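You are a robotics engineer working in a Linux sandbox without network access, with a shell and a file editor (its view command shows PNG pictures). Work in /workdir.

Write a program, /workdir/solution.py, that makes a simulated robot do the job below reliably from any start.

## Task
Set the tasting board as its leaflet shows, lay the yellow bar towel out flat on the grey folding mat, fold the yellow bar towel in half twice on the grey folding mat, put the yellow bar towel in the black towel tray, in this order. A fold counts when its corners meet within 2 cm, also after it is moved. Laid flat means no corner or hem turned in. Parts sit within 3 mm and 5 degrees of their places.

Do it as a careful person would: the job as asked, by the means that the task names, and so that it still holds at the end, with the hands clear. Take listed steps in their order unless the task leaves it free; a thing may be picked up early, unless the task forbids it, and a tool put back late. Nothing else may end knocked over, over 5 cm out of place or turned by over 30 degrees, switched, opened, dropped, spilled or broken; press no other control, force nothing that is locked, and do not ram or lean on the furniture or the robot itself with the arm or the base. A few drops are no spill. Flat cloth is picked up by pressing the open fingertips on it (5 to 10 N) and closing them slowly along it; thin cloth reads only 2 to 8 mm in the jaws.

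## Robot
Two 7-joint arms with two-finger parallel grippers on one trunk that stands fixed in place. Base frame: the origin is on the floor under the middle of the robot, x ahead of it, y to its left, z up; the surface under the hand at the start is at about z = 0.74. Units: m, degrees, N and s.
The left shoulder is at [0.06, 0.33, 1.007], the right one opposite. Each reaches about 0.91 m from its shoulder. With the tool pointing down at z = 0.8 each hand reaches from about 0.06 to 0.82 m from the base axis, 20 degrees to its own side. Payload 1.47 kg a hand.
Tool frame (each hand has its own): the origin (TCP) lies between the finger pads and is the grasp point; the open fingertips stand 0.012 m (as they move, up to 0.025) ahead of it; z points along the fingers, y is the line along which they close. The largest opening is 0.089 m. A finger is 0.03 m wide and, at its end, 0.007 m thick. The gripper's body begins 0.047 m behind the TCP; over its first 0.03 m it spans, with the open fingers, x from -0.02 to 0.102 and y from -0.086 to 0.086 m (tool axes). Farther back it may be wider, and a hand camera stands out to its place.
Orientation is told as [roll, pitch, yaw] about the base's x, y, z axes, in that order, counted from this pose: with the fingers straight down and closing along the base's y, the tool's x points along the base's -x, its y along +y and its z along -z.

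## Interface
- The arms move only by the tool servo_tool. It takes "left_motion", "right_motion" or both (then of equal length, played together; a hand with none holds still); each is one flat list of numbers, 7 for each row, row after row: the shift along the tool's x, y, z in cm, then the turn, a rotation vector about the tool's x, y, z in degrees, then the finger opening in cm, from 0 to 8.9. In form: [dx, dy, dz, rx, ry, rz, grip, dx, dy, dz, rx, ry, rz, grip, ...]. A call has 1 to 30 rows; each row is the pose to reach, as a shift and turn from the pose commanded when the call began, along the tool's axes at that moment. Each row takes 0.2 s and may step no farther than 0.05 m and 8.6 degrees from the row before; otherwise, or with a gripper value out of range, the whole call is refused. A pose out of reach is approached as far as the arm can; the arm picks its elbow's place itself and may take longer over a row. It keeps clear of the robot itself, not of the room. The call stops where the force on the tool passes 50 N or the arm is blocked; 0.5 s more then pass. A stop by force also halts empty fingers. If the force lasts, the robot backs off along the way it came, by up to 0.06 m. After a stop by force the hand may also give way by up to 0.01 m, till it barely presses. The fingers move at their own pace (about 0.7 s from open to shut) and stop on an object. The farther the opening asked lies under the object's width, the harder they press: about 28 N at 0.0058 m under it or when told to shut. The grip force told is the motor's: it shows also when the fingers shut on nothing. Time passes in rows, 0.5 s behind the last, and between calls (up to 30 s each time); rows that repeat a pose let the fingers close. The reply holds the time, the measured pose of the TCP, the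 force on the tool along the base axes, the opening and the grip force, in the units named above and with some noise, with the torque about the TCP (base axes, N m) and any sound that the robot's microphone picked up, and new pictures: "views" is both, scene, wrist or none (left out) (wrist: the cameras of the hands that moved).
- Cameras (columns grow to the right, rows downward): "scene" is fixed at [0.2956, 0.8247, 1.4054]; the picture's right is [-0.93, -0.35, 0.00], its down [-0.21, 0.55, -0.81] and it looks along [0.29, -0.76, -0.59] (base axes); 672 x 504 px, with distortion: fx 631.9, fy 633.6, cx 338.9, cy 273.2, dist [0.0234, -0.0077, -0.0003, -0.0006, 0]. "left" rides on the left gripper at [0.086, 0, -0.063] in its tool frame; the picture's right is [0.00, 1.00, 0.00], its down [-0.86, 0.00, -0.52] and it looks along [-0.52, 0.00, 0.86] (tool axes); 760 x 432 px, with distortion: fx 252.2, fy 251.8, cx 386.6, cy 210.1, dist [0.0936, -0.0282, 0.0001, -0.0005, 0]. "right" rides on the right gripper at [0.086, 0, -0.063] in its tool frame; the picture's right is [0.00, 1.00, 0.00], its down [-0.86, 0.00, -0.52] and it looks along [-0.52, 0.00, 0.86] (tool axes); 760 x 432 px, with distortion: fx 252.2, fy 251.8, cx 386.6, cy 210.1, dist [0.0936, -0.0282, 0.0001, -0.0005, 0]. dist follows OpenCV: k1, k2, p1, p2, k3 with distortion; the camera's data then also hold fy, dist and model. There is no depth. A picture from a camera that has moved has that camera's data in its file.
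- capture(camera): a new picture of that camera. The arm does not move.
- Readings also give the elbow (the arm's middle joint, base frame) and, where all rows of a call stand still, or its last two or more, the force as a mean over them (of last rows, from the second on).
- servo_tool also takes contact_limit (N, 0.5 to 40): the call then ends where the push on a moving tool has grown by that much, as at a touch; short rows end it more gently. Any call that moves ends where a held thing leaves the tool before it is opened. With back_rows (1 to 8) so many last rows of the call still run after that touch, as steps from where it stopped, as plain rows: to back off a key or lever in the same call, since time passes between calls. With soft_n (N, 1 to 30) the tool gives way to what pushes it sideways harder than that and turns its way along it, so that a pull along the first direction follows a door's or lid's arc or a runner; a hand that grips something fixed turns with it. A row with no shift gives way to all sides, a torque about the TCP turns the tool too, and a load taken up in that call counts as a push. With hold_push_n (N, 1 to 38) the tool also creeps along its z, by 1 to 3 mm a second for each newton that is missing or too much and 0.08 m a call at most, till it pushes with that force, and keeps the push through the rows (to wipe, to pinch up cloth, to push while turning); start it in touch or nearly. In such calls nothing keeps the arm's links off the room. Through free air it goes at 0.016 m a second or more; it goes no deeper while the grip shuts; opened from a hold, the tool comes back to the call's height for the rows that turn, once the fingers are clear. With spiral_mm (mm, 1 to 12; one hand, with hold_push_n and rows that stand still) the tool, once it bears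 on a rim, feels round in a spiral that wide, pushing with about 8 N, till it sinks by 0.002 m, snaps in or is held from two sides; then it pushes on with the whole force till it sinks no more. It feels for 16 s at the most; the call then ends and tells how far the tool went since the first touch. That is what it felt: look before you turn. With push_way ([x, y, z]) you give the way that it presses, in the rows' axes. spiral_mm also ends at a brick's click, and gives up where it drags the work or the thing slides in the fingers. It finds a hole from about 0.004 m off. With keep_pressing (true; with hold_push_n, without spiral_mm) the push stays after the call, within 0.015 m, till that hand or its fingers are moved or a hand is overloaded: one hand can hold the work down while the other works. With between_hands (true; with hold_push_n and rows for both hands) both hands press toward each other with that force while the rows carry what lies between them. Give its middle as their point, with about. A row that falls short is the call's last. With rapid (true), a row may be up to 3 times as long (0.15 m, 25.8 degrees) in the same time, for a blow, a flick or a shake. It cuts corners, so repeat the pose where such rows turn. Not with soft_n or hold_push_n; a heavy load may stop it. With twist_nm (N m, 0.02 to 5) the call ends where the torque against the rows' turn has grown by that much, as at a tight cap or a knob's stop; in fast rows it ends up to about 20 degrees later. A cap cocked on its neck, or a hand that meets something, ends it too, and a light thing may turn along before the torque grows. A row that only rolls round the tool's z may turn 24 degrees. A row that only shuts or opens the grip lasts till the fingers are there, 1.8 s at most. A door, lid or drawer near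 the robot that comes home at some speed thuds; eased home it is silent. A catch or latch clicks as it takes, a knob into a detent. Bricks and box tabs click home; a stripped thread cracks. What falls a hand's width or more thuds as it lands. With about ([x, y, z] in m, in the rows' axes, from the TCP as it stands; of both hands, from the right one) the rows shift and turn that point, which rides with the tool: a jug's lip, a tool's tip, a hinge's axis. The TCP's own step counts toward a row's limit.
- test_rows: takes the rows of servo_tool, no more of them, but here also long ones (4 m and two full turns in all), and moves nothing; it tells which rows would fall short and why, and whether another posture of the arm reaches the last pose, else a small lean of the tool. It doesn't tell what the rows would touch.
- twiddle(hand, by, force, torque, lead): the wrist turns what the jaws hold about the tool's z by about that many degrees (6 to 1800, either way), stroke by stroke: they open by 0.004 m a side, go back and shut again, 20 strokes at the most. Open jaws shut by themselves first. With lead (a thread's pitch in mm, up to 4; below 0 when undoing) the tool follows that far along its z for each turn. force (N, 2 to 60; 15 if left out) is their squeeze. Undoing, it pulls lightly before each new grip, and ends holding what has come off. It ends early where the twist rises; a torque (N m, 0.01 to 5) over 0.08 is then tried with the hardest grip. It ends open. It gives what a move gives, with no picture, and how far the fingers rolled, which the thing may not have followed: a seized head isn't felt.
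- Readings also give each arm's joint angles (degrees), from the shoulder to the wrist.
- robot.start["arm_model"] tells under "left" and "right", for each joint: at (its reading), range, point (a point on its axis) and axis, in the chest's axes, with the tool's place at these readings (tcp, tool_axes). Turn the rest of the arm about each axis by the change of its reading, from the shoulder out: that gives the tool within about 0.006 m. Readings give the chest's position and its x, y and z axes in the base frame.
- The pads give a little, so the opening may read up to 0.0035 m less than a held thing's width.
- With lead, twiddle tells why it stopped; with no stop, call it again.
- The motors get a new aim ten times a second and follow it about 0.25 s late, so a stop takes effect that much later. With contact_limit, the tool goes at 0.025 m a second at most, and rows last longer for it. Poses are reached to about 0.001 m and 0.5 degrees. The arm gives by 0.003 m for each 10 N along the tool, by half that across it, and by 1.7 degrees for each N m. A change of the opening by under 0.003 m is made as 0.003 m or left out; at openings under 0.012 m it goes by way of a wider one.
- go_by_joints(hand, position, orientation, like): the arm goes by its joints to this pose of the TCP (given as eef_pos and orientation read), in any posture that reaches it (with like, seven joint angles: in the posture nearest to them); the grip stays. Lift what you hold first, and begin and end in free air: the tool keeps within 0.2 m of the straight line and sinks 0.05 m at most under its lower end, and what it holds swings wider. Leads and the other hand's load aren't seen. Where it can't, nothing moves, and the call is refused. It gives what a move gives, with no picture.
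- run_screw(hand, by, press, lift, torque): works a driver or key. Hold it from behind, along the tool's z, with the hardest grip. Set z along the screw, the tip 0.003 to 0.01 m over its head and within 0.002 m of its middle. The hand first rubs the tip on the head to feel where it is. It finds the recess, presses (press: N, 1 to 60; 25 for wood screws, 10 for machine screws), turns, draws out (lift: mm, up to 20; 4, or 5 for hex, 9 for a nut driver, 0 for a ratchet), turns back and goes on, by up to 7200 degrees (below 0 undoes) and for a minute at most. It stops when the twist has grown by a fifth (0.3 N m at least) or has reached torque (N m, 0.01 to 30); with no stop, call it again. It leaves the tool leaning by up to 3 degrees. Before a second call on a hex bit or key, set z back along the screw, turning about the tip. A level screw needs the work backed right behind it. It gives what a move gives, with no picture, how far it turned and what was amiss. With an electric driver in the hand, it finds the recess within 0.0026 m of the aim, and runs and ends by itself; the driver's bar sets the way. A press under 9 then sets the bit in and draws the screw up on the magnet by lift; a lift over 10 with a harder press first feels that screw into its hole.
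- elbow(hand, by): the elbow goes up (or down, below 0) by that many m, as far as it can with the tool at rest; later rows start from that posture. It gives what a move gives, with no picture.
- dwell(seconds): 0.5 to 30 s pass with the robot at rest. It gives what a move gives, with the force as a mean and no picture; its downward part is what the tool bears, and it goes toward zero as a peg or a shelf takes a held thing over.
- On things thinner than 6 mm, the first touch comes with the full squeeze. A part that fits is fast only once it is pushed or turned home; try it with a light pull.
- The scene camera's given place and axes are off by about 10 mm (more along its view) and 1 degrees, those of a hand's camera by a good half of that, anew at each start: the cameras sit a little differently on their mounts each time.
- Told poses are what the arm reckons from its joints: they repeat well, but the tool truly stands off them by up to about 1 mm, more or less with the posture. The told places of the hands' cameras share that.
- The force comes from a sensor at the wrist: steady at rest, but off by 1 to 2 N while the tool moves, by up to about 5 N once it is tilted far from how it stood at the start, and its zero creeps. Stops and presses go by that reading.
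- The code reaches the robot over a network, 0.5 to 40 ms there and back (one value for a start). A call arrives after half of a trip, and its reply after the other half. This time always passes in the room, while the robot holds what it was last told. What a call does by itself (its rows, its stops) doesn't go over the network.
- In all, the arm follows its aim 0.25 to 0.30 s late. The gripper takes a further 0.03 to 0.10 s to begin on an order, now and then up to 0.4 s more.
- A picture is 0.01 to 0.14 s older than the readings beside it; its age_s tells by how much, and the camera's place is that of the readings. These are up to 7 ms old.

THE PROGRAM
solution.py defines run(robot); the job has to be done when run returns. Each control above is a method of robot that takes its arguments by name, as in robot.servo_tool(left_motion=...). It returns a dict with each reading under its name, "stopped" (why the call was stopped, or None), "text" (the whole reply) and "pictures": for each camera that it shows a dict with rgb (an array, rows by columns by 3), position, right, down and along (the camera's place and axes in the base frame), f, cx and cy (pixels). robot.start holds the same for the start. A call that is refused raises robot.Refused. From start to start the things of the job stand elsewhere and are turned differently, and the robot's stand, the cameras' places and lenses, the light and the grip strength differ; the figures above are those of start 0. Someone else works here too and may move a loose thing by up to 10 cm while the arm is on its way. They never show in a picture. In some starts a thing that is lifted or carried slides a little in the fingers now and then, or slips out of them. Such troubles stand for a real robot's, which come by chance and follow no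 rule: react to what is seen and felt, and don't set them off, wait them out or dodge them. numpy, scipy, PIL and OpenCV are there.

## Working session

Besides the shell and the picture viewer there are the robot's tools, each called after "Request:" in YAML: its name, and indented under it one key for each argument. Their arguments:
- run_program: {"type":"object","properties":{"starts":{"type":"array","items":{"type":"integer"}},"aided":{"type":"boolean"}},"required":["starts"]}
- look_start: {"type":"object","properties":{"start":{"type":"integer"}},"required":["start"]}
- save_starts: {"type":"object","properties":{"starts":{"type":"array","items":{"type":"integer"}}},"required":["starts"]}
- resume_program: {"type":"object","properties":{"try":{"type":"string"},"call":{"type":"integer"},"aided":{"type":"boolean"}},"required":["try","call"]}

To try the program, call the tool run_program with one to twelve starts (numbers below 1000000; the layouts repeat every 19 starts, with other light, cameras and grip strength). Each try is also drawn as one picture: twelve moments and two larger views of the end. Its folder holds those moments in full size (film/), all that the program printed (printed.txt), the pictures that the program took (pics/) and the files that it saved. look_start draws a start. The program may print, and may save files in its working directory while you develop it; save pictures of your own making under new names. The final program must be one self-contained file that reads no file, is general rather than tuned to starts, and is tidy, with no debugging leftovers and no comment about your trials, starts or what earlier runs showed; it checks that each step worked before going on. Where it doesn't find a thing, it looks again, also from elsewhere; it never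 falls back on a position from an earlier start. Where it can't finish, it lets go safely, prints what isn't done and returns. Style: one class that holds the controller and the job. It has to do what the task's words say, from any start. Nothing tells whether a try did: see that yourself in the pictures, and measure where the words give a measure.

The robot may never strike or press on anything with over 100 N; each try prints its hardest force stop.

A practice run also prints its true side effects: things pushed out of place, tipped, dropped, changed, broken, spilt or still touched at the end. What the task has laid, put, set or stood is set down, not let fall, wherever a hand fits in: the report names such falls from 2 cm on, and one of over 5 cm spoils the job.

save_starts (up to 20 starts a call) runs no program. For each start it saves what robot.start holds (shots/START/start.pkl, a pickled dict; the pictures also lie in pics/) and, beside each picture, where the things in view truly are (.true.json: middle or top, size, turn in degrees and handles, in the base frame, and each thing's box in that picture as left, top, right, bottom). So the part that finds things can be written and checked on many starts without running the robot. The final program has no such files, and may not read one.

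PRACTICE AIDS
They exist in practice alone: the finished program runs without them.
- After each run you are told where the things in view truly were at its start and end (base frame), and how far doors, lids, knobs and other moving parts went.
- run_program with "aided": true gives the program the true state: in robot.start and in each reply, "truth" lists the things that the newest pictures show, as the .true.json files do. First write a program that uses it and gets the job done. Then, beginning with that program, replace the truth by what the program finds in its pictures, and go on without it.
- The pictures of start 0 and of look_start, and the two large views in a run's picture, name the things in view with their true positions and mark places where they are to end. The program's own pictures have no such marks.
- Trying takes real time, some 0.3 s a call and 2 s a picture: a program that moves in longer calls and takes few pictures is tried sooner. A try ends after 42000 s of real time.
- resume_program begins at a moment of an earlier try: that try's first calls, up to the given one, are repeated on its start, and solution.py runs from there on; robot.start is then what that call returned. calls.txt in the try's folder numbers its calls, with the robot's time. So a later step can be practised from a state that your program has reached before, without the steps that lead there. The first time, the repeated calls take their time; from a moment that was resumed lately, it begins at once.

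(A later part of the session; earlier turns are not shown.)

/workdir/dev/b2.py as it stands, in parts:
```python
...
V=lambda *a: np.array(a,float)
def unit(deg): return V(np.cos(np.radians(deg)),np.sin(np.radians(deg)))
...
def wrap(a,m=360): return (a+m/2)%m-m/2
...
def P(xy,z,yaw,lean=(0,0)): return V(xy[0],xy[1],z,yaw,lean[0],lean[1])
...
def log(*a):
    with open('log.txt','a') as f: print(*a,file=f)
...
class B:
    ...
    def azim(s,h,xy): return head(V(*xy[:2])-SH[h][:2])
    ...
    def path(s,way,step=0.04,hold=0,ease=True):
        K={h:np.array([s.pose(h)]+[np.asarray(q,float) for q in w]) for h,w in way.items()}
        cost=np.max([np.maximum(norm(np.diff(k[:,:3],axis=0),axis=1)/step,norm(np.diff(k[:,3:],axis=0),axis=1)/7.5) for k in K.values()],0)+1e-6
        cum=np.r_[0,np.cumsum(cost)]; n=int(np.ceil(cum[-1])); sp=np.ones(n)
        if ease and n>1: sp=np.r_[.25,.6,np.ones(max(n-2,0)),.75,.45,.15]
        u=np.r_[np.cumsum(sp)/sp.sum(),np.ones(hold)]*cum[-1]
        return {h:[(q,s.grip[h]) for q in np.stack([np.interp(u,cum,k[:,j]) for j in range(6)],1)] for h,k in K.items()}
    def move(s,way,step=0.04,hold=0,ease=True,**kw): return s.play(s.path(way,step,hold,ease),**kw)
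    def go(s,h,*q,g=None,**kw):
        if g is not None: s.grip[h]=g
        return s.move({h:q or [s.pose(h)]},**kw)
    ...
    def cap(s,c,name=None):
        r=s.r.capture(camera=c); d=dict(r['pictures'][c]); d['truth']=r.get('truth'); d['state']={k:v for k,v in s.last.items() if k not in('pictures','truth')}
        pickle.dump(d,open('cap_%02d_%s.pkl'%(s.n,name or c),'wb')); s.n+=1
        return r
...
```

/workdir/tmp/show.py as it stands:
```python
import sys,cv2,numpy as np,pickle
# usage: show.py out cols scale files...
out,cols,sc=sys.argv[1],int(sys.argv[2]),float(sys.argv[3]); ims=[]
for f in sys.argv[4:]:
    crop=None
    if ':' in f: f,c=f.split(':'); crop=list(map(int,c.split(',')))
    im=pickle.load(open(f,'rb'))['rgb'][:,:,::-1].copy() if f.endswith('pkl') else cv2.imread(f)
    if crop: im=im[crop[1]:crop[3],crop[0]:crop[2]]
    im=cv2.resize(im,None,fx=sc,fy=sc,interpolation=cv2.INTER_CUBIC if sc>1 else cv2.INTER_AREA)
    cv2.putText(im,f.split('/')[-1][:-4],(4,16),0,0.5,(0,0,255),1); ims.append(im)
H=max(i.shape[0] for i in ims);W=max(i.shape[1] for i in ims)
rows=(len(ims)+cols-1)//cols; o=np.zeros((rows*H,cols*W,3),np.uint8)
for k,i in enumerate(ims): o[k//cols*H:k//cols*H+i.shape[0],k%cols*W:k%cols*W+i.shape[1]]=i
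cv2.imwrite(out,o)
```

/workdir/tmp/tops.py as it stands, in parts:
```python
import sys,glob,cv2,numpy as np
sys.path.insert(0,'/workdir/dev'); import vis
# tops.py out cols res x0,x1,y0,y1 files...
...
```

View /workdir/tmp/a.png

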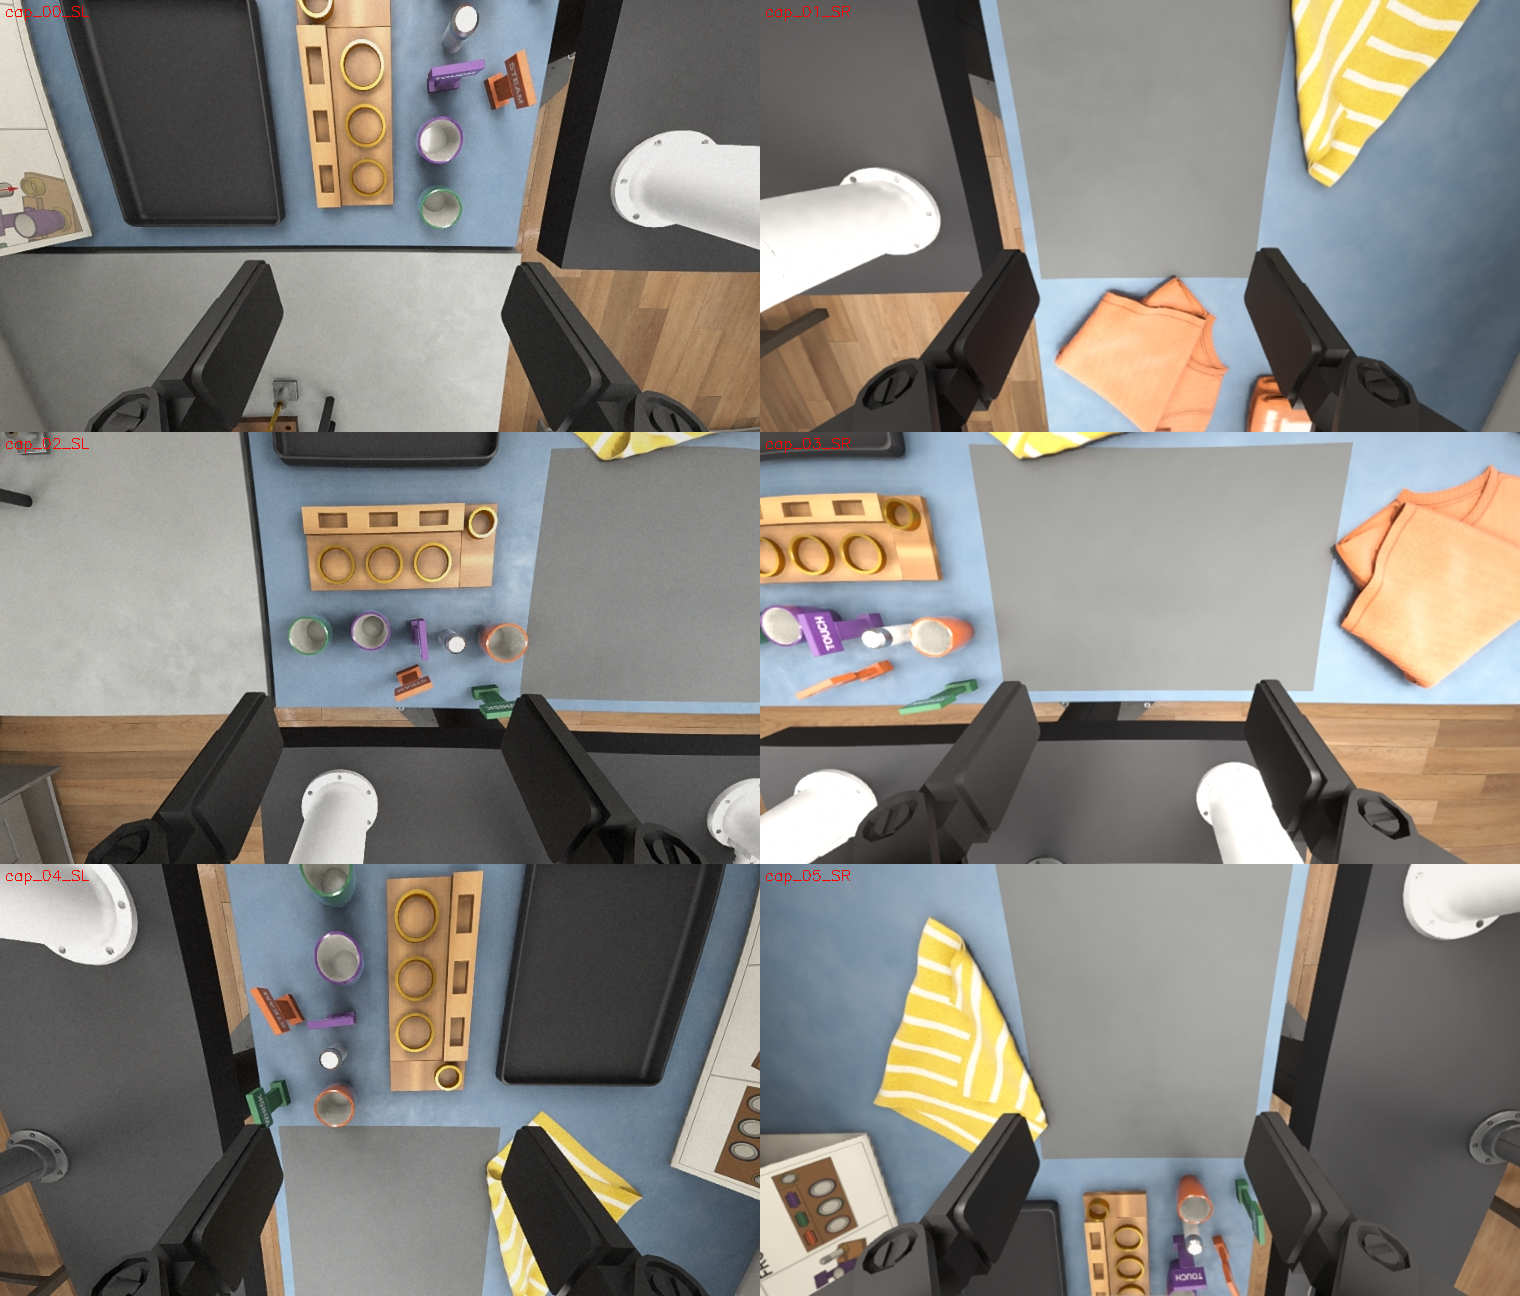

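View /workdir/tmp/b.png

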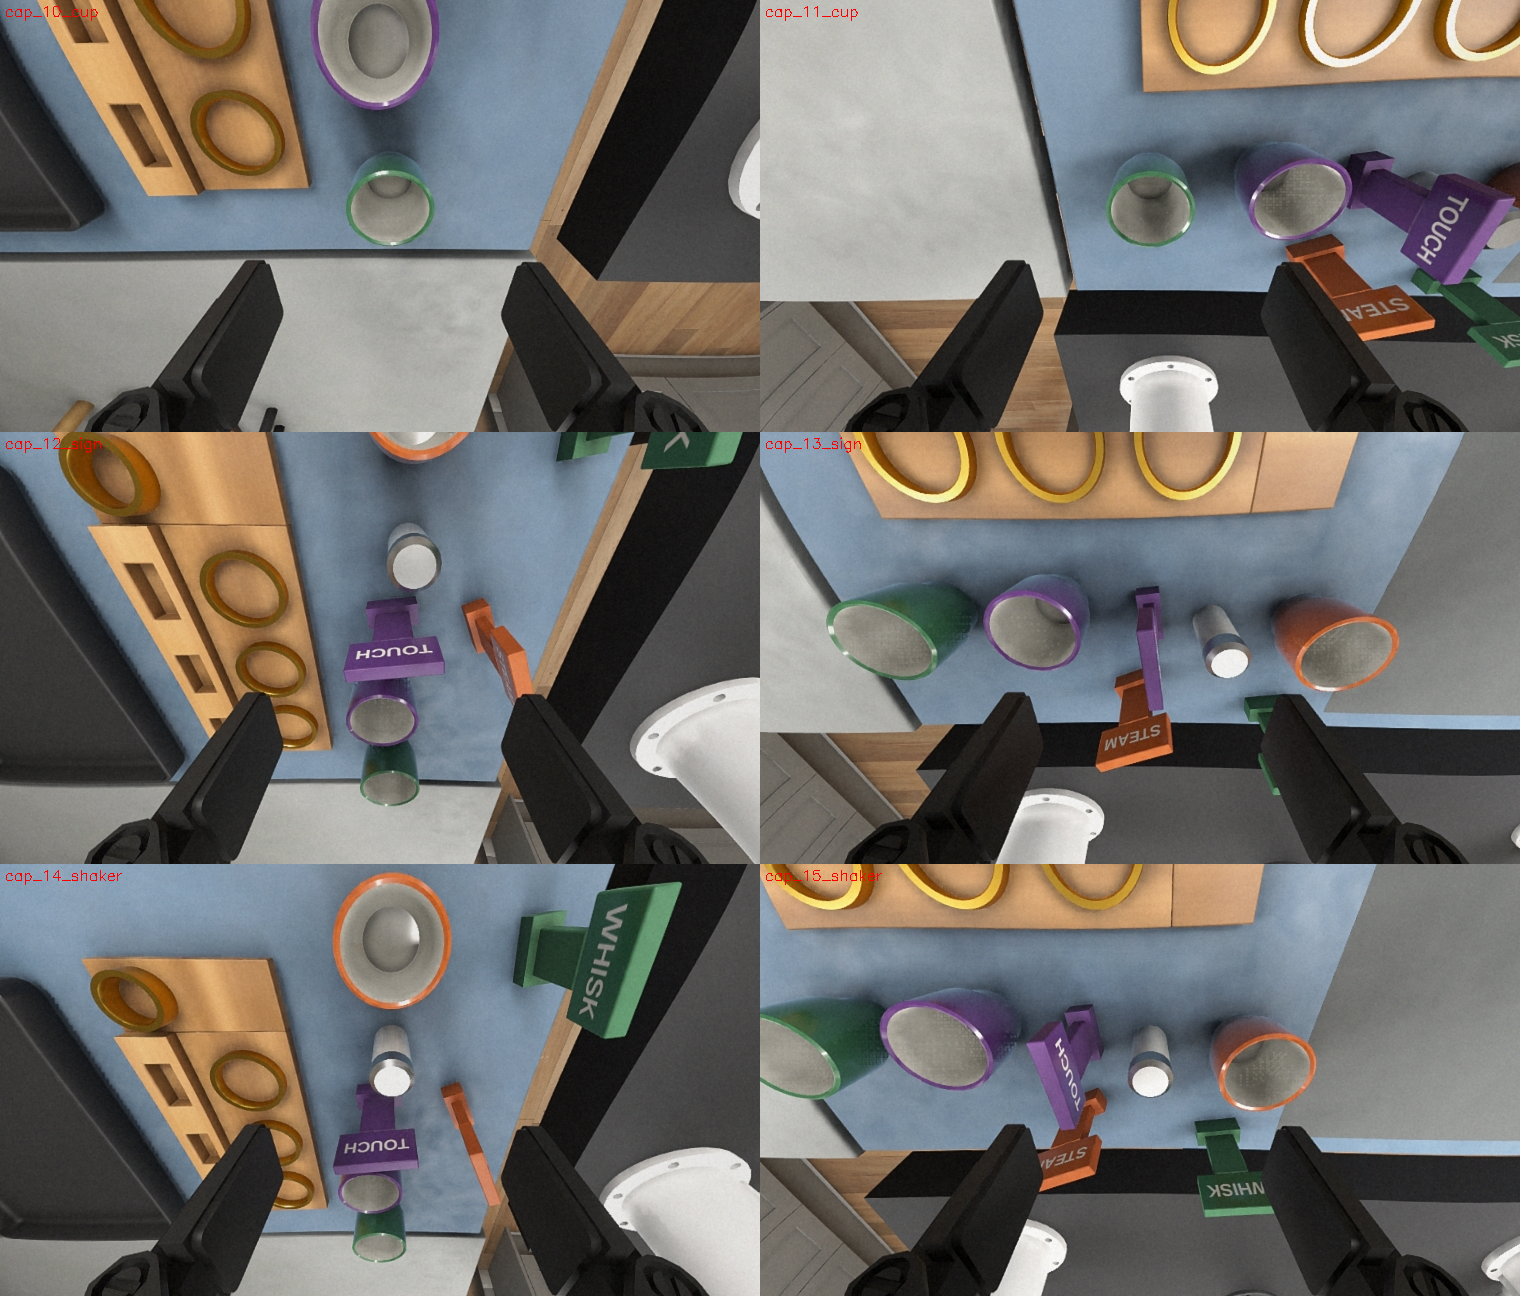

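```bash
cd /workdir; cat > solution.py <<'EOF'
import sys; sys.path.insert(0,'/workdir/dev')
from b2 import *
def run(robot):
    b=B(robot)
    T={t['name']:t for t in robot.start['truth']}
    SL=[P((.38,.15),1.06,90),P((.45,.12),1.06,180,(5,0)),P((.45,.38),1.06,180,(5,0)),P((.38,.40),1.06,270)]
    SR=[P((.48,-.36),1.06,-90,(0,0)),P((.50,-.30),1.08,-180,(20,0)),P((.50,-.08),1.08,-180,(20,0)),P((.48,-.08),1.06,-270)]
    for ql,qr in zip(SL,SR):
        b.move({L:[ql],Rr:[qr]},hold=2); T.update({t['name']:t for t in b.cap(L,'SL')['truth']}); b.cap(Rr,'SR')
    b.go(Rr,P((.45,-.35),1.05,-180))
    c=V(*T['tasting board']['centre'][:2])
    for yaw in (270,180,90):
        u=unit(yaw+180)
        b.go(L,P(c-u*.03,.92,yaw,u*8),hold=2); b.cap(L,'board')
    for n in T:
        if not any(k in n for k in('cup','sign','shaker')): continue
        p=V(*T[n]['centre'][:2]); mid=b.azim(L,p)+180
        yaw=mid+wrap(T[n]['yaw']-mid,180) if 'sign' in n else mid
        b.go(L,P(p,.87,yaw),hold=2); b.cap(L,n.replace(' ','_'))
        t=robot.test_rows(left_motion=[0,0,7,0,0,0,8.9]); log(n,p,[k for k in t if 'short' in k])
EOF
```

```text
(no output)
```

Request:
run_program:
  starts: [190,191,192,193,194,195,196,197,198,199]
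  aided: true

```text
start 190: the program ran to its end; ended at 55 s after 40 calls; force stops 0; side effects: none; picture: runs/016_start190/film.png
truly, at the start (base frame, m): tasting board middle [0.52, 0.165, 0.752], turned -94.0 degrees; orange tasting cup middle [0.397, 0.114, 0.766], turned 87.0 degrees; orange name sign middle [0.336, 0.132, 0.78], turned -95.0 degrees; green tasting cup middle [0.402, 0.278, 0.766], turned 32.0 degrees; green name sign middle [0.297, 0.345, 0.78], turned 101.0 degrees; purple tasting cup middle [0.405, 0.195, 0.766], turned 90.0 degrees; purple name sign middle [0.54, 0.342, 0.78], turned 102.0 degrees; cocoa shaker middle [0.329, 0.018, 0.769], turned 163.0 degrees; yellow bar towel middle [0.714, -0.174, 0.745], its own corners [[0.669, 0.013, 0.741], [0.736, -0.127, 0.743], [0.731, -0.258, 0.744], [0.666, -0.054, 0.742]], 44% lying open; grey folding mat top [0.47, -0.25, 0.74], turned 90.0 degrees; black towel tray inside top [0.72, 0.205, 0.744], turned 90.0 degrees; black towel tray middle [0.72, 0.205, 0.752], turned -90.0 degrees; valve rod middle [0.65, 0.65, 0.781], turned -90.0 degrees; short post middle [0.575, 0.675, 0.779], turned 90.0 degrees; valve stand middle [0.65, 0.65, 0.753], turned 90.0 degrees; water glass lid middle [0.74, 0.64, 0.747], turned -90.0 degrees
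truly, at the end (base frame, m): tasting board middle [0.52, 0.165, 0.752], turned -94.0 degrees; orange tasting cup middle [0.397, 0.114, 0.766], turned 87.0 degrees; orange name sign middle [0.336, 0.132, 0.78], turned -95.0 degrees; green tasting cup middle [0.402, 0.278, 0.766], turned 32.0 degrees; green name sign middle [0.297, 0.345, 0.78], turned 101.0 degrees; purple tasting cup middle [0.405, 0.195, 0.766], turned 90.0 degrees; purple name sign middle [0.54, 0.342, 0.78], turned 102.0 degrees; cocoa shaker middle [0.329, 0.018, 0.769], turned 163.0 degrees; yellow bar towel middle [0.714, -0.174, 0.745], its own corners [[0.669, 0.013, 0.741], [0.736, -0.127, 0.743], [0.731, -0.258, 0.744], [0.666, -0.054, 0.742]], 44% lying open; grey folding mat top [0.47, -0.25, 0.74], turned 90.0 degrees; black towel tray inside top [0.72, 0.205, 0.744], turned 90.0 degrees; orange t-shirt middle [0.46, -0.655, 0.749], its own corners (two of the hem, then the upper outer ends) [[0.488, -0.639, 0.748], [0.566, -0.561, 0.755], [0.54, -0.879, 0.741], [0.561, -0.588, 0.748]], the middle of its top edge [0.584, -0.624, 0.742], 46% lying open

start 191: the program ran to its end; ended at 57 s after 40 calls; force stops 0; side effects: none; picture: runs/016_start191/film.png
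truly, at the start (base frame, m): tasting board middle [0.486, 0.126, 0.752], turned -95.0 degrees; orange tasting cup middle [0.372, 0.125, 0.766], turned 72.0 degrees; orange name sign middle [0.267, 0.203, 0.78], turned -82.0 degrees; green tasting cup middle [0.36, 0.413, 0.766], turned -180.0 degrees; green name sign middle [0.286, 0.272, 0.78], turned -74.0 degrees; purple tasting cup middle [0.36, 0.227, 0.766], turned 176.0 degrees; purple name sign middle [0.366, 0.337, 0.78], turned 46.0 degrees; cocoa shaker middle [0.277, 0.09, 0.769], turned 9.0 degrees; yellow bar towel middle [0.683, -0.1, 0.744], its own corners [[0.646, 0.089, 0.741], [0.708, -0.055, 0.743], [0.695, -0.186, 0.744], [0.64, 0.023, 0.742]], 44% lying open; grey folding mat top [0.42, -0.2, 0.74], turned 90.0 degrees; black towel tray inside top [0.67, 0.255, 0.744], turned 90.0 degrees; black towel tray middle [0.67, 0.255, 0.752], turned -90.0 degrees
truly, at the end (base frame, m): tasting board middle [0.486, 0.126, 0.752], turned -95.0 degrees; orange tasting cup middle [0.372, 0.125, 0.766], turned 72.0 degrees; orange name sign middle [0.267, 0.203, 0.78], turned -82.0 degrees; green tasting cup middle [0.36, 0.413, 0.766], turned -180.0 degrees; green name sign middle [0.286, 0.272, 0.78], turned -74.0 degrees; purple tasting cup middle [0.36, 0.227, 0.766], turned 176.0 degrees; purple name sign middle [0.366, 0.337, 0.78], turned 46.0 degrees; cocoa shaker middle [0.277, 0.09, 0.769], turned 9.0 degrees; yellow bar towel middle [0.683, -0.1, 0.744], its own corners [[0.646, 0.089, 0.741], [0.708, -0.055, 0.743], [0.695, -0.186, 0.744], [0.64, 0.023, 0.742]], 44% lying open; grey folding mat top [0.42, -0.2, 0.74], turned 90.0 degrees; orange t-shirt middle [0.41, -0.605, 0.749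], its own corners (two of the hem, then the upper outer ends) [[0.438, -0.59, 0.748], [0.516, -0.511, 0.755], [0.49, -0.83, 0.741], [0.511, -0.538, 0.748]], the middle of its top edge [0.534, -0.575, 0.742], 46% lying open; black towel tray middle [0.67, 0.255, 0.752], turned -90.0 degrees

start 192: the program ran to its end; ended at 54 s after 40 calls; force stops 0; side effects: none; picture: runs/016_start192/film.png
truly, at the start (base frame, m): tasting board middle [0.488, 0.146, 0.752], turned -96.0 degrees; orange tasting cup middle [0.368, 0.069, 0.766], turned -131.0 degrees; orange name sign middle [0.263, 0.222, 0.78], turned -123.0 degrees; green tasting cup middle [0.342, 0.333, 0.766], turned 78.0 degrees; green name sign middle [0.269, 0.316, 0.78], turned -75.0 degrees; purple tasting cup middle [0.342, 0.199, 0.766], turned -59.0 degrees; purple name sign middle [0.36, 0.393, 0.78], turned 179.0 degrees; cocoa shaker middle [0.28, 0.079, 0.769], turned 144.0 degrees; yellow bar towel middle [0.654, -0.14, 0.744], its own corners [[0.624, 0.05, 0.741], [0.678, -0.093, 0.743], [0.664, -0.226, 0.744], [0.616, -0.016, 0.742]], 44% lying open; grey folding mat top [0.42, -0.2, 0.74], turned 90.0 degrees; black towel tray inside top [0.67, 0.255, 0.744], turned 90.0 degrees
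truly, at the end (base frame, m): tasting board middle [0.488, 0.146, 0.752], turned -96.0 degrees; orange tasting cup middle [0.368, 0.069, 0.766], turned -131.0 degrees; orange name sign middle [0.263, 0.222, 0.78], turned -123.0 degrees; green tasting cup middle [0.342, 0.333, 0.766], turned 78.0 degrees; green name sign middle [0.269, 0.316, 0.78], turned -75.0 degrees; purple tasting cup middle [0.342, 0.199, 0.766], turned -59.0 degrees; purple name sign middle [0.36, 0.393, 0.78], turned 179.0 degrees; cocoa shaker middle [0.28, 0.079, 0.769], turned 144.0 degrees; yellow bar towel middle [0.654, -0.14, 0.744], its own corners [[0.624, 0.05, 0.741], [0.678, -0.093, 0.743], [0.664, -0.226, 0.744], [0.616, -0.016, 0.742]], 44% lying open; grey folding mat top [0.42, -0.2, 0.74], turned 90.0 degrees; black towel tray inside top [0.67, 0.255, 0.744], turned 90.0 degrees; orange t-shirt middle [0.41, -0.605, 0.749], its own corners (two of the hem, then the upper outer ends) [[0.438, -0.59, 0.748], [0.516, -0.511, 0.755], [0.49, -0.83, 0.741], [0.511, -0.538, 0.748]], the middle of its top edge [0.534, -0.575, 0.742], 46% lying open; black towel tray middle [0.67, 0.255, 0.752], turned -90.0 degrees

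start 193: the program ran to its end; ended at 51 s after 40 calls; force stops 0; side effects: none; picture: runs/016_start193/film.png
truly, at the start (base frame, m): tasting board middle [0.471, 0.235, 0.752], turned -89.0 degrees; orange tasting cup middle [0.348, 0.096, 0.766], turned -114.0 degrees; orange name sign middle [0.29, 0.218, 0.78], turned -66.0 degrees; green tasting cup middle [0.356, 0.356, 0.766], turned -153.0 degrees; green name sign middle [0.263, 0.101, 0.78], turned -81.0 degrees; purple tasting cup middle [0.363, 0.274, 0.766], turned 71.0 degrees; purple name sign middle [0.356, 0.208, 0.78], turned -173.0 degrees; cocoa shaker middle [0.347, 0.162, 0.769], turned -97.0 degrees; yellow bar towel middle [0.669, -0.117, 0.744], its own corners [[0.645, 0.074, 0.741], [0.698, -0.072, 0.743], [0.678, -0.202, 0.743], [0.635, 0.007, 0.742]], 43% lying open; grey folding mat top [0.42, -0.2, 0.74], turned 90.0 degrees; black towel tray inside top [0.67, 0.255, 0.744], turned 90.0 degrees; black towel tray middle [0.67, 0.255, 0.752], turned -90.0 degrees
truly, at the end (base frame, m): tasting board middle [0.471, 0.235, 0.752], turned -89.0 degrees; orange tasting cup middle [0.348, 0.096, 0.766], turned -114.0 degrees; orange name sign middle [0.29, 0.218, 0.78], turned -66.0 degrees; green tasting cup middle [0.356, 0.356, 0.766], turned -153.0 degrees; green name sign middle [0.263, 0.101, 0.78], turned -81.0 degrees; purple tasting cup middle [0.363, 0.274, 0.766], turned 71.0 degrees; purple name sign middle [0.356, 0.208, 0.78], turned -173.0 degrees; cocoa shaker middle [0.347, 0.162, 0.769], turned -97.0 degrees; yellow bar towel middle [0.669, -0.117, 0.744], its own corners [[0.645, 0.074, 0.741], [0.698, -0.072, 0.743], [0.678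, -0.202, 0.743], [0.635, 0.007, 0.742]], 43% lying open; grey folding mat top [0.42, -0.2, 0.74], turned 90.0 degrees; black towel tray inside top [0.67, 0.255, 0.744], turned 90.0 degrees; black towel tray middle [0.67, 0.255, 0.752], turned -90.0 degrees; orange t-shirt middle [0.41, -0.605, 0.749], its own corners (two of the hem, then the upper outer ends) [[0.438, -0.589, 0.748], [0.516, -0.511, 0.755], [0.49, -0.829, 0.741], [0.511, -0.538, 0.748]], the middle of its top edge [0.534, -0.574, 0.742], 46% lying open

start 194: the program ran to its end; ended at 55 s after 40 calls; force stops 0; side effects: none; picture: runs/016_start194/film.png
truly, at the start (base frame, m): tasting board middle [0.545, 0.254, 0.752], turned -91.0 degrees; orange tasting cup middle [0.428, 0.137, 0.766], turned 104.0 degrees; orange name sign middle [0.338, 0.277, 0.78], turned -70.0 degrees; green tasting cup middle [0.415, 0.376, 0.766], turned -69.0 degrees; green name sign middle [0.43, 0.064, 0.78], turned -18.0 degrees; purple tasting cup middle [0.448, 0.215, 0.766], turned 86.0 degrees; purple name sign middle [0.389, 0.292, 0.78], turned 67.0 degrees; cocoa shaker middle [0.351, 0.099, 0.769], turned -8.0 degrees; yellow bar towel middle [0.739, -0.107, 0.744], its own corners [[0.697, 0.081, 0.741], [0.76, -0.061, 0.743], [0.753, -0.193, 0.744], [0.694, 0.014, 0.742]], 44% lying open; grey folding mat top [0.47, -0.2, 0.74], turned 90.0 degrees; black towel tray inside top [0.72, 0.255, 0.744], turned 90.0 degrees; black towel tray middle [0.72, 0.255, 0.752], turned -90.0 degrees
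truly, at the end (base frame, m): tasting board middle [0.545, 0.254, 0.752], turned -91.0 degrees; orange tasting cup middle [0.428, 0.137, 0.766], turned 104.0 degrees; orange name sign middle [0.338, 0.277, 0.78], turned -70.0 degrees; green tasting cup middle [0.415, 0.376, 0.766], turned -69.0 degrees; green name sign middle [0.43, 0.064, 0.78], turned -18.0 degrees; purple tasting cup middle [0.448, 0.215, 0.766], turned 86.0 degrees; purple name sign middle [0.389, 0.292, 0.78], turned 67.0 degrees; cocoa shaker middle [0.351, 0.099, 0.769], turned -8.0 degrees; yellow bar towel middle [0.739, -0.107, 0.744], its own corners [[0.697, 0.081, 0.741], [0.76, -0.061, 0.743], [0.753, -0.193, 0.744], [0.694, 0.014, 0.742]], 44% lying open; grey folding mat top [0.47, -0.2, 0.74], turned 90.0 degrees; orange t-shirt middle [0.46, -0.605, 0.749], its own corners (two of the hem, then the upper outer ends) [[0.488, -0.59, 0.748], [0.566, -0.511, 0.755], [0.54, -0.83, 0.741], [0.561, -0.538, 0.748]], the middle of its top edge [0.584, -0.575, 0.742], 46% lying open; black towel tray middle [0.72, 0.255, 0.752], turned -90.0 degrees

start 195: the program ran to its end; ended at 54 s after 40 calls; force stops 0; side effects: none; picture: runs/016_start195/film.png
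truly, at the start (base frame, m): tasting board middle [0.421, 0.145, 0.752], turned -84.0 degrees; orange tasting cup middle [0.258, 0.206, 0.766], turned 91.0 degrees; orange name sign middle [0.282, 0.427, 0.78], turned -8.0 degrees; green tasting cup middle [0.235, 0.364, 0.766], turned -144.0 degrees; green name sign middle [0.314, 0.289, 0.78], turned 112.0 degrees; purple tasting cup middle [0.261, 0.136, 0.766], turned 3.0 degrees; purple name sign middle [0.318, 0.133, 0.78], turned -104.0 degrees; cocoa shaker middle [0.342, 0.428, 0.769], turned -96.0 degrees; yellow bar towel middle [0.634, -0.072, 0.744], its own corners [[0.592, 0.116, 0.741], [0.657, -0.024, 0.743], [0.652, -0.154, 0.743], [0.588, 0.049, 0.742]], 44% lying open; grey folding mat top [0.37, -0.15, 0.74], turned 90.0 degrees; black towel tray inside top [0.62, 0.305, 0.744], turned 90.0 degrees; black towel tray middle [0.62, 0.305, 0.752], turned -90.0 degrees
truly, at the end (base frame, m): tasting board middle [0.421, 0.145, 0.752], turned -84.0 degrees; orange tasting cup middle [0.258, 0.206, 0.766], turned 91.0 degrees; orange name sign middle [0.282, 0.427, 0.78], turned -8.0 degrees; green tasting cup middle [0.235, 0.364, 0.766], turned -144.0 degrees; green name sign middle [0.314, 0.289, 0.78], turned 112.0 degrees; purple tasting cup middle [0.261, 0.136, 0.766], turned 3.0 degrees; purple name sign middle [0.318, 0.133, 0.78], turned -104.0 degrees; cocoa shaker middle [0.342, 0.428, 0.769], turned -96.0 degrees; yellow bar towel middle [0.634, -0.072, 0.744], its own corners [[0.592, 0.116, 0.741], [0.657, -0.024, 0.743], [0.652, -0.154, 0.743], [0.588, 0.049, 0.742]], 44% lying open; grey folding mat top [0.37, -0.15, 0.74], turned 90.0 degrees; black towel tray inside top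 [0.62, 0.305, 0.744], turned 90.0 degrees; black towel tray middle [0.62, 0.305, 0.752], turned -90.0 degrees; orange t-shirt middle [0.36, -0.555, 0.749], its own corners (two of the hem, then the upper outer ends) [[0.388, -0.54, 0.748], [0.466, -0.461, 0.755], [0.44, -0.78, 0.741], [0.461, -0.488, 0.748]], the middle of its top edge [0.484, -0.525, 0.742], 46% lying open

start 196: the program ran to its end; ended at 53 s after 40 calls; force stops 0; side effects: none; picture: runs/016_start196/film.png
truly, at the start (base frame, m): tasting board middle [0.515, 0.138, 0.752], turned -86.0 degrees; orange tasting cup middle [0.405, 0.16, 0.766], turned 90.0 degrees; orange name sign middle [0.317, 0.201, 0.78], turned 88.0 degrees; green tasting cup middle [0.399, 0.271, 0.766], turned 36.0 degrees; green name sign middle [0.315, 0.119, 0.78], turned -28.0 degrees; purple tasting cup middle [0.337, 0.366, 0.766], turned 32.0 degrees; purple name sign middle [0.382, 0.072, 0.78], turned 135.0 degrees; cocoa shaker middle [0.328, 0.055, 0.769], turned 174.0 degrees; yellow bar towel middle [0.711, -0.095, 0.744], its own corners [[0.67, 0.093, 0.741], [0.736, -0.049, 0.743], [0.727, -0.177, 0.743], [0.666, 0.026, 0.742]], 44% lying open; grey folding mat top [0.47, -0.2, 0.74], turned 90.0 degrees; black towel tray inside top [0.72, 0.255, 0.744], turned 90.0 degrees
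truly, at the end (base frame, m): tasting board middle [0.515, 0.138, 0.752], turned -86.0 degrees; orange tasting cup middle [0.405, 0.16, 0.766], turned 90.0 degrees; orange name sign middle [0.317, 0.201, 0.78], turned 88.0 degrees; green tasting cup middle [0.399, 0.271, 0.766], turned 36.0 degrees; green name sign middle [0.315, 0.119, 0.78], turned -28.0 degrees; purple tasting cup middle [0.337, 0.366, 0.766], turned 32.0 degrees; purple name sign middle [0.382, 0.072, 0.78], turned 135.0 degrees; cocoa shaker middle [0.328, 0.055, 0.769], turned 174.0 degrees; yellow bar towel middle [0.711, -0.095, 0.744], its own corners [[0.67, 0.093, 0.741], [0.736, -0.049, 0.743], [0.727, -0.177, 0.743], [0.666, 0.026, 0.742]], 44% lying open; grey folding mat top [0.47, -0.2, 0.74], turned 90.0 degrees; black towel tray inside top [0.72, 0.255, 0.744], turned 90.0 degrees; orange t-shirt middle [0.46, -0.605, 0.749], its own corners (two of the hem, then the upper outer ends) [[0.488, -0.589, 0.748], [0.566, -0.511, 0.755], [0.54, -0.829, 0.741], [0.561, -0.538, 0.748]], the middle of its top edge [0.584, -0.574, 0.742], 46% lying open

start 197: the program ran to its end; ended at 53 s after 40 calls; force stops 0; side effects: none; picture: runs/016_start197/film.png
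truly, at the start (base frame, m): tasting board middle [0.421, 0.279, 0.752], turned -91.0 degrees; orange tasting cup middle [0.309, 0.239, 0.766], turned 108.0 degrees; orange name sign middle [0.333, 0.335, 0.78], turned -93.0 degrees; green tasting cup middle [0.313, 0.411, 0.766], turned 69.0 degrees; green name sign middle [0.232, 0.25, 0.78], turned 50.0 degrees; purple tasting cup middle [0.257, 0.324, 0.766], turned 100.0 degrees; purple name sign middle [0.232, 0.141, 0.78], turned 171.0 degrees; cocoa shaker middle [0.306, 0.131, 0.769], turned -51.0 degrees; yellow bar towel middle [0.601, -0.068, 0.744], its own corners [[0.566, 0.121, 0.741], [0.628, -0.02, 0.743], [0.617, -0.151, 0.744], [0.56, 0.054, 0.742]], 44% lying open; grey folding mat top [0.37, -0.15, 0.74], turned 90.0 degrees; black towel tray inside top [0.62, 0.305, 0.744], turned 90.0 degrees; black towel tray middle [0.62, 0.305, 0.752], turned -90.0 degrees
truly, at the end (base frame, m): tasting board middle [0.421, 0.279, 0.752], turned -91.0 degrees; orange tasting cup middle [0.309, 0.239, 0.766], turned 108.0 degrees; orange name sign middle [0.333, 0.335, 0.78], turned -93.0 degrees; green tasting cup middle [0.313, 0.411, 0.766], turned 69.0 degrees; green name sign middle [0.232, 0.25, 0.78], turned 50.0 degrees; purple tasting cup middle [0.257, 0.324, 0.766], turned 100.0 degrees; purple name sign middle [0.232, 0.141, 0.78], turned 171.0 degrees; cocoa shaker middle [0.306, 0.131, 0.769], turned -51.0 degrees; yellow bar towel middle [0.601, -0.068, 0.744], its own corners [[0.566, 0.121, 0.741], [0.628, -0.02, 0.743], [0.617, -0.151, 0.744], [0.56, 0.054, 0.742]], 44% lying open; grey folding mat top [0.37, -0.15, 0.74], turned 90.0 degrees; orange t-shirt middle [0.36, -0.555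, 0.749], its own corners (two of the hem, then the upper outer ends) [[0.388, -0.54, 0.748], [0.466, -0.461, 0.755], [0.44, -0.78, 0.741], [0.461, -0.488, 0.748]], the middle of its top edge [0.484, -0.525, 0.742], 46% lying open; black towel tray middle [0.62, 0.305, 0.752], turned -90.0 degrees

start 198: the program ran to its end; ended at 60 s after 40 calls; force stops 0; side effects: none; picture: runs/016_start198/film.png
truly, at the start (base frame, m): tasting board middle [0.465, 0.11, 0.752], turned 91.0 degrees; orange tasting cup middle [0.345, 0.154, 0.766], turned 91.0 degrees; orange name sign middle [0.254, 0.303, 0.78], turned 66.0 degrees; green tasting cup middle [0.35, 0.36, 0.766], turned 62.0 degrees; green name sign middle [0.287, 0.183, 0.78], turned -108.0 degrees; purple tasting cup middle [0.352, 0.242, 0.766], turned 69.0 degrees; purple name sign middle [0.3, 0.071, 0.78], turned -131.0 degrees; cocoa shaker middle [0.363, 0.087, 0.769], turned 92.0 degrees; yellow bar towel middle [0.706, -0.099, 0.744], its own corners [[0.659, 0.087, 0.741], [0.73, -0.049, 0.743], [0.726, -0.18, 0.743], [0.657, 0.02, 0.742]], 44% lying open; grey folding mat top [0.42, -0.2, 0.74], turned 90.0 degrees; black towel tray inside top [0.67, 0.255, 0.744], turned 90.0 degrees; black towel tray middle [0.67, 0.255, 0.752], turned -90.0 degrees
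truly, at the end (base frame, m): tasting board middle [0.465, 0.11, 0.752], turned 91.0 degrees; orange tasting cup middle [0.345, 0.154, 0.766], turned 91.0 degrees; orange name sign middle [0.254, 0.303, 0.78], turned 66.0 degrees; green tasting cup middle [0.35, 0.36, 0.766], turned 62.0 degrees; green name sign middle [0.287, 0.183, 0.78], turned -108.0 degrees; purple tasting cup middle [0.352, 0.242, 0.766], turned 69.0 degrees; purple name sign middle [0.3, 0.071, 0.78], turned -131.0 degrees; cocoa shaker middle [0.363, 0.087, 0.769], turned 92.0 degrees; yellow bar towel middle [0.706, -0.099, 0.744], its own corners [[0.659, 0.087, 0.741], [0.73, -0.049, 0.743], [0.726, -0.18, 0.743], [0.657, 0.02, 0.742]], 44% lying open; grey folding mat top [0.42, -0.2, 0.74], turned 90.0 degrees; black towel tray inside top [0.67, 0.255, 0.744], turned 90.0 degrees; black towel tray middle [0.67, 0.255, 0.752], turned -90.0 degrees; orange t-shirt middle [0.41, -0.605, 0.749], its own corners (two of the hem, then the upper outer ends) [[0.438, -0.589, 0.748], [0.516, -0.511, 0.755], [0.49, -0.829, 0.741], [0.511, -0.538, 0.748]], the middle of its top edge [0.534, -0.574, 0.742], 46% lying open

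start 199: the program ran to its end; ended at 53 s after 40 calls; force stops 0; side effects: none; picture: runs/016_start199/film.png
truly, at the start (base frame, m): tasting board middle [0.518, 0.248, 0.752], turned -92.0 degrees; orange tasting cup middle [0.353, 0.201, 0.766], turned -138.0 degrees; orange name sign middle [0.346, 0.299, 0.78], turned -169.0 degrees; green tasting cup middle [0.313, 0.466, 0.766], turned -25.0 degrees; green name sign middle [0.413, 0.378, 0.78], turned 6.0 degrees; purple tasting cup middle [0.333, 0.362, 0.766], turned 90.0 degrees; purple name sign middle [0.432, 0.468, 0.78], turned -89.0 degrees; cocoa shaker middle [0.423, 0.198, 0.769], turned 157.0 degrees; yellow bar towel middle [0.701, -0.027, 0.744], its own corners [[0.671, 0.163, 0.741], [0.722, 0.019, 0.743], [0.711, -0.111, 0.744], [0.661, 0.096, 0.742]], 44% lying open; grey folding mat top [0.47, -0.1, 0.74], turned 90.0 degrees; black towel tray inside top [0.72, 0.355, 0.744], turned 90.0 degrees
truly, at the end (base frame, m): tasting board middle [0.518, 0.248, 0.752], turned -92.0 degrees; orange tasting cup middle [0.353, 0.201, 0.766], turned -138.0 degrees; orange name sign middle [0.346, 0.299, 0.78], turned -169.0 degrees; green tasting cup middle [0.313, 0.466, 0.766], turned -25.0 degrees; green name sign middle [0.413, 0.378, 0.78], turned 6.0 degrees; purple tasting cup middle [0.333, 0.362, 0.766], turned 90.0 degrees; purple name sign middle [0.432, 0.468, 0.78], turned -89.0 degrees; cocoa shaker middle [0.423, 0.198, 0.769], turned 157.0 degrees; yellow bar towel middle [0.701, -0.027, 0.744], its own corners [[0.671, 0.163, 0.741], [0.722, 0.019, 0.743], [0.711, -0.111, 0.744], [0.661, 0.096, 0.742]], 44% lying open; grey folding mat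 top [0.47, -0.1, 0.74], turned 90.0 degrees; black towel tray inside top [0.72, 0.355, 0.744], turned 90.0 degrees; orange t-shirt middle [0.46, -0.505, 0.749], its own corners (two of the hem, then the upper outer ends) [[0.488, -0.49, 0.748], [0.566, -0.411, 0.755], [0.54, -0.73, 0.741], [0.561, -0.438, 0.748]], the middle of its top edge [0.584, -0.475, 0.742], 46% lying open; black towel tray middle [0.72, 0.355, 0.752], turned -90.0 degrees
```

```bash
cd /workdir; grep -h -E "!!|short" runs/016*/log.txt | cut -c1-200 | head; python tmp/show.py tmp/a.png 2 0.8 runs/016_start199/cap_0[0-7]*
```

```text
(no output)
```

View /workdir/tmp/a.png

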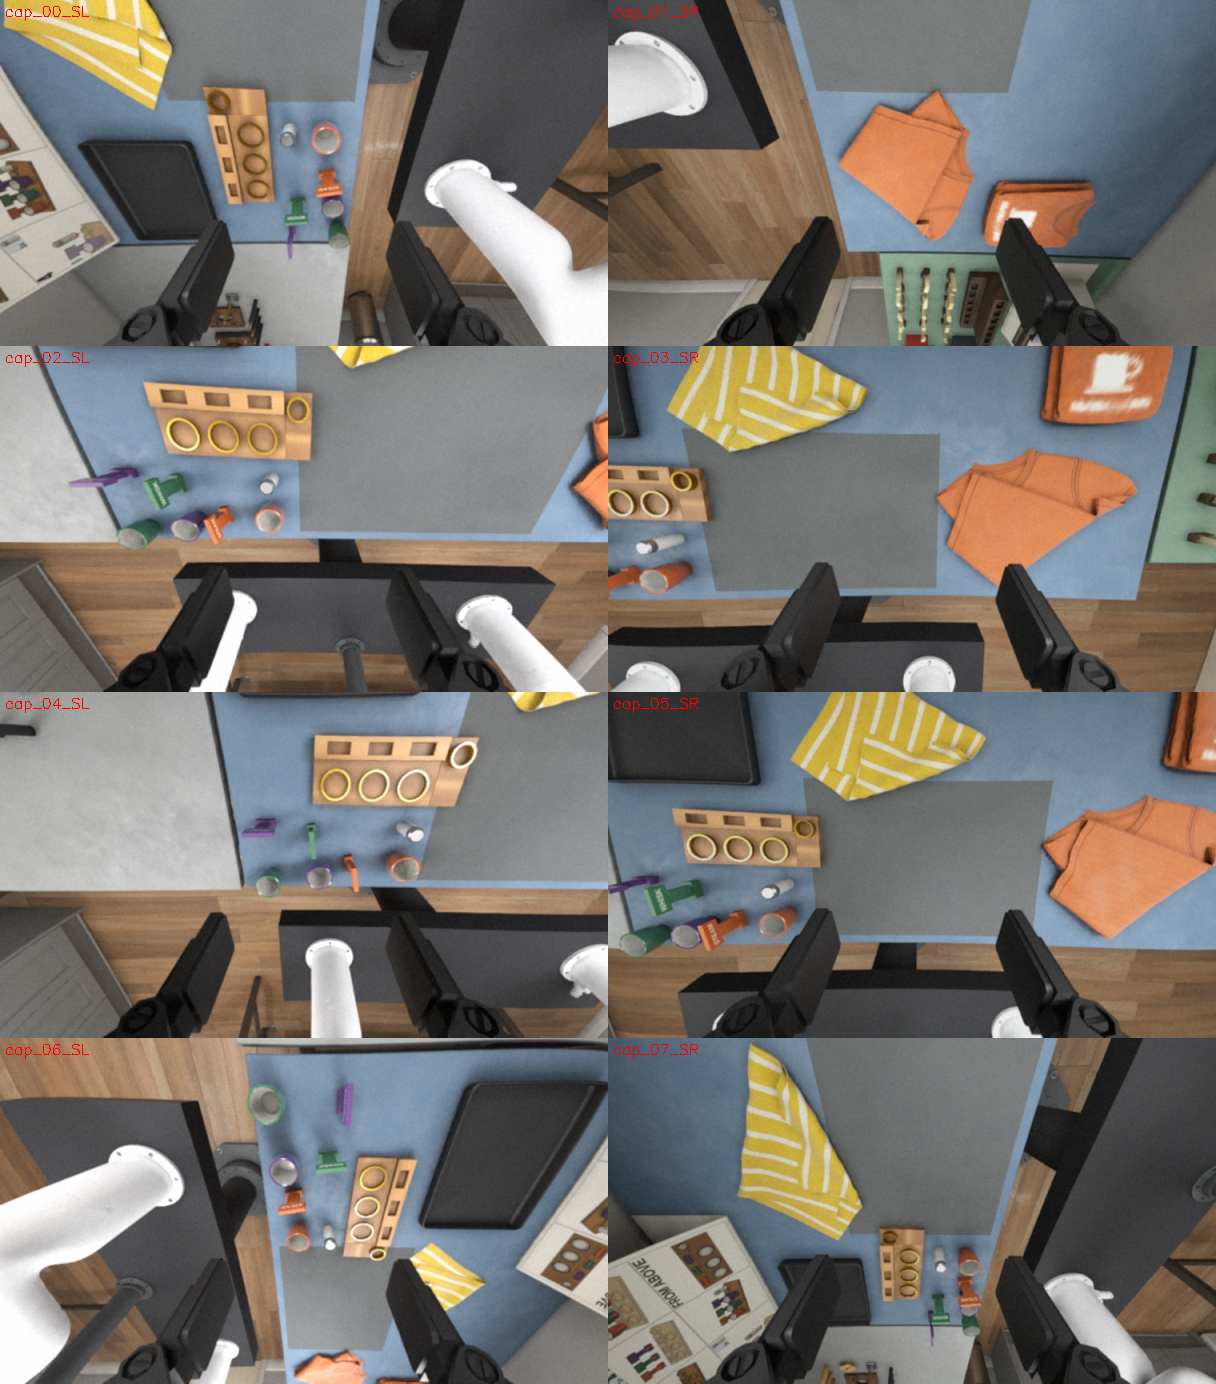

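```bash
cd /workdir; sed -i 's/SR=\[P((.48,-.36),1.06,-90,(0,0)),\(.*\)P((.48,-.08),1.06,-270)\]/SR=[P((.52,-.14),1.06,-90),P((.50,-.25),1.08,-180,(20,0)),P((.56,-.08),1.08,-180,(25,0)),P((.52,-.28),1.06,-270)]/; s/SL=\[P((.38,.15),1.06,90),/SL=[P((.38,.19),1.06,90),/' solution.py; grep -n "S[LR]=" solution.py
```

```text
6:    SL=[P((.38,.19),1.06,90),P((.45,.12),1.06,180,(5,0)),P((.45,.38),1.06,180,(5,0)),P((.38,.40),1.06,270)]
7:    SR=[P((.52,-.14),1.06,-90),P((.50,-.25),1.08,-180,(20,0)),P((.56,-.08),1.08,-180,(25,0)),P((.52,-.28),1.06,-270)]
```

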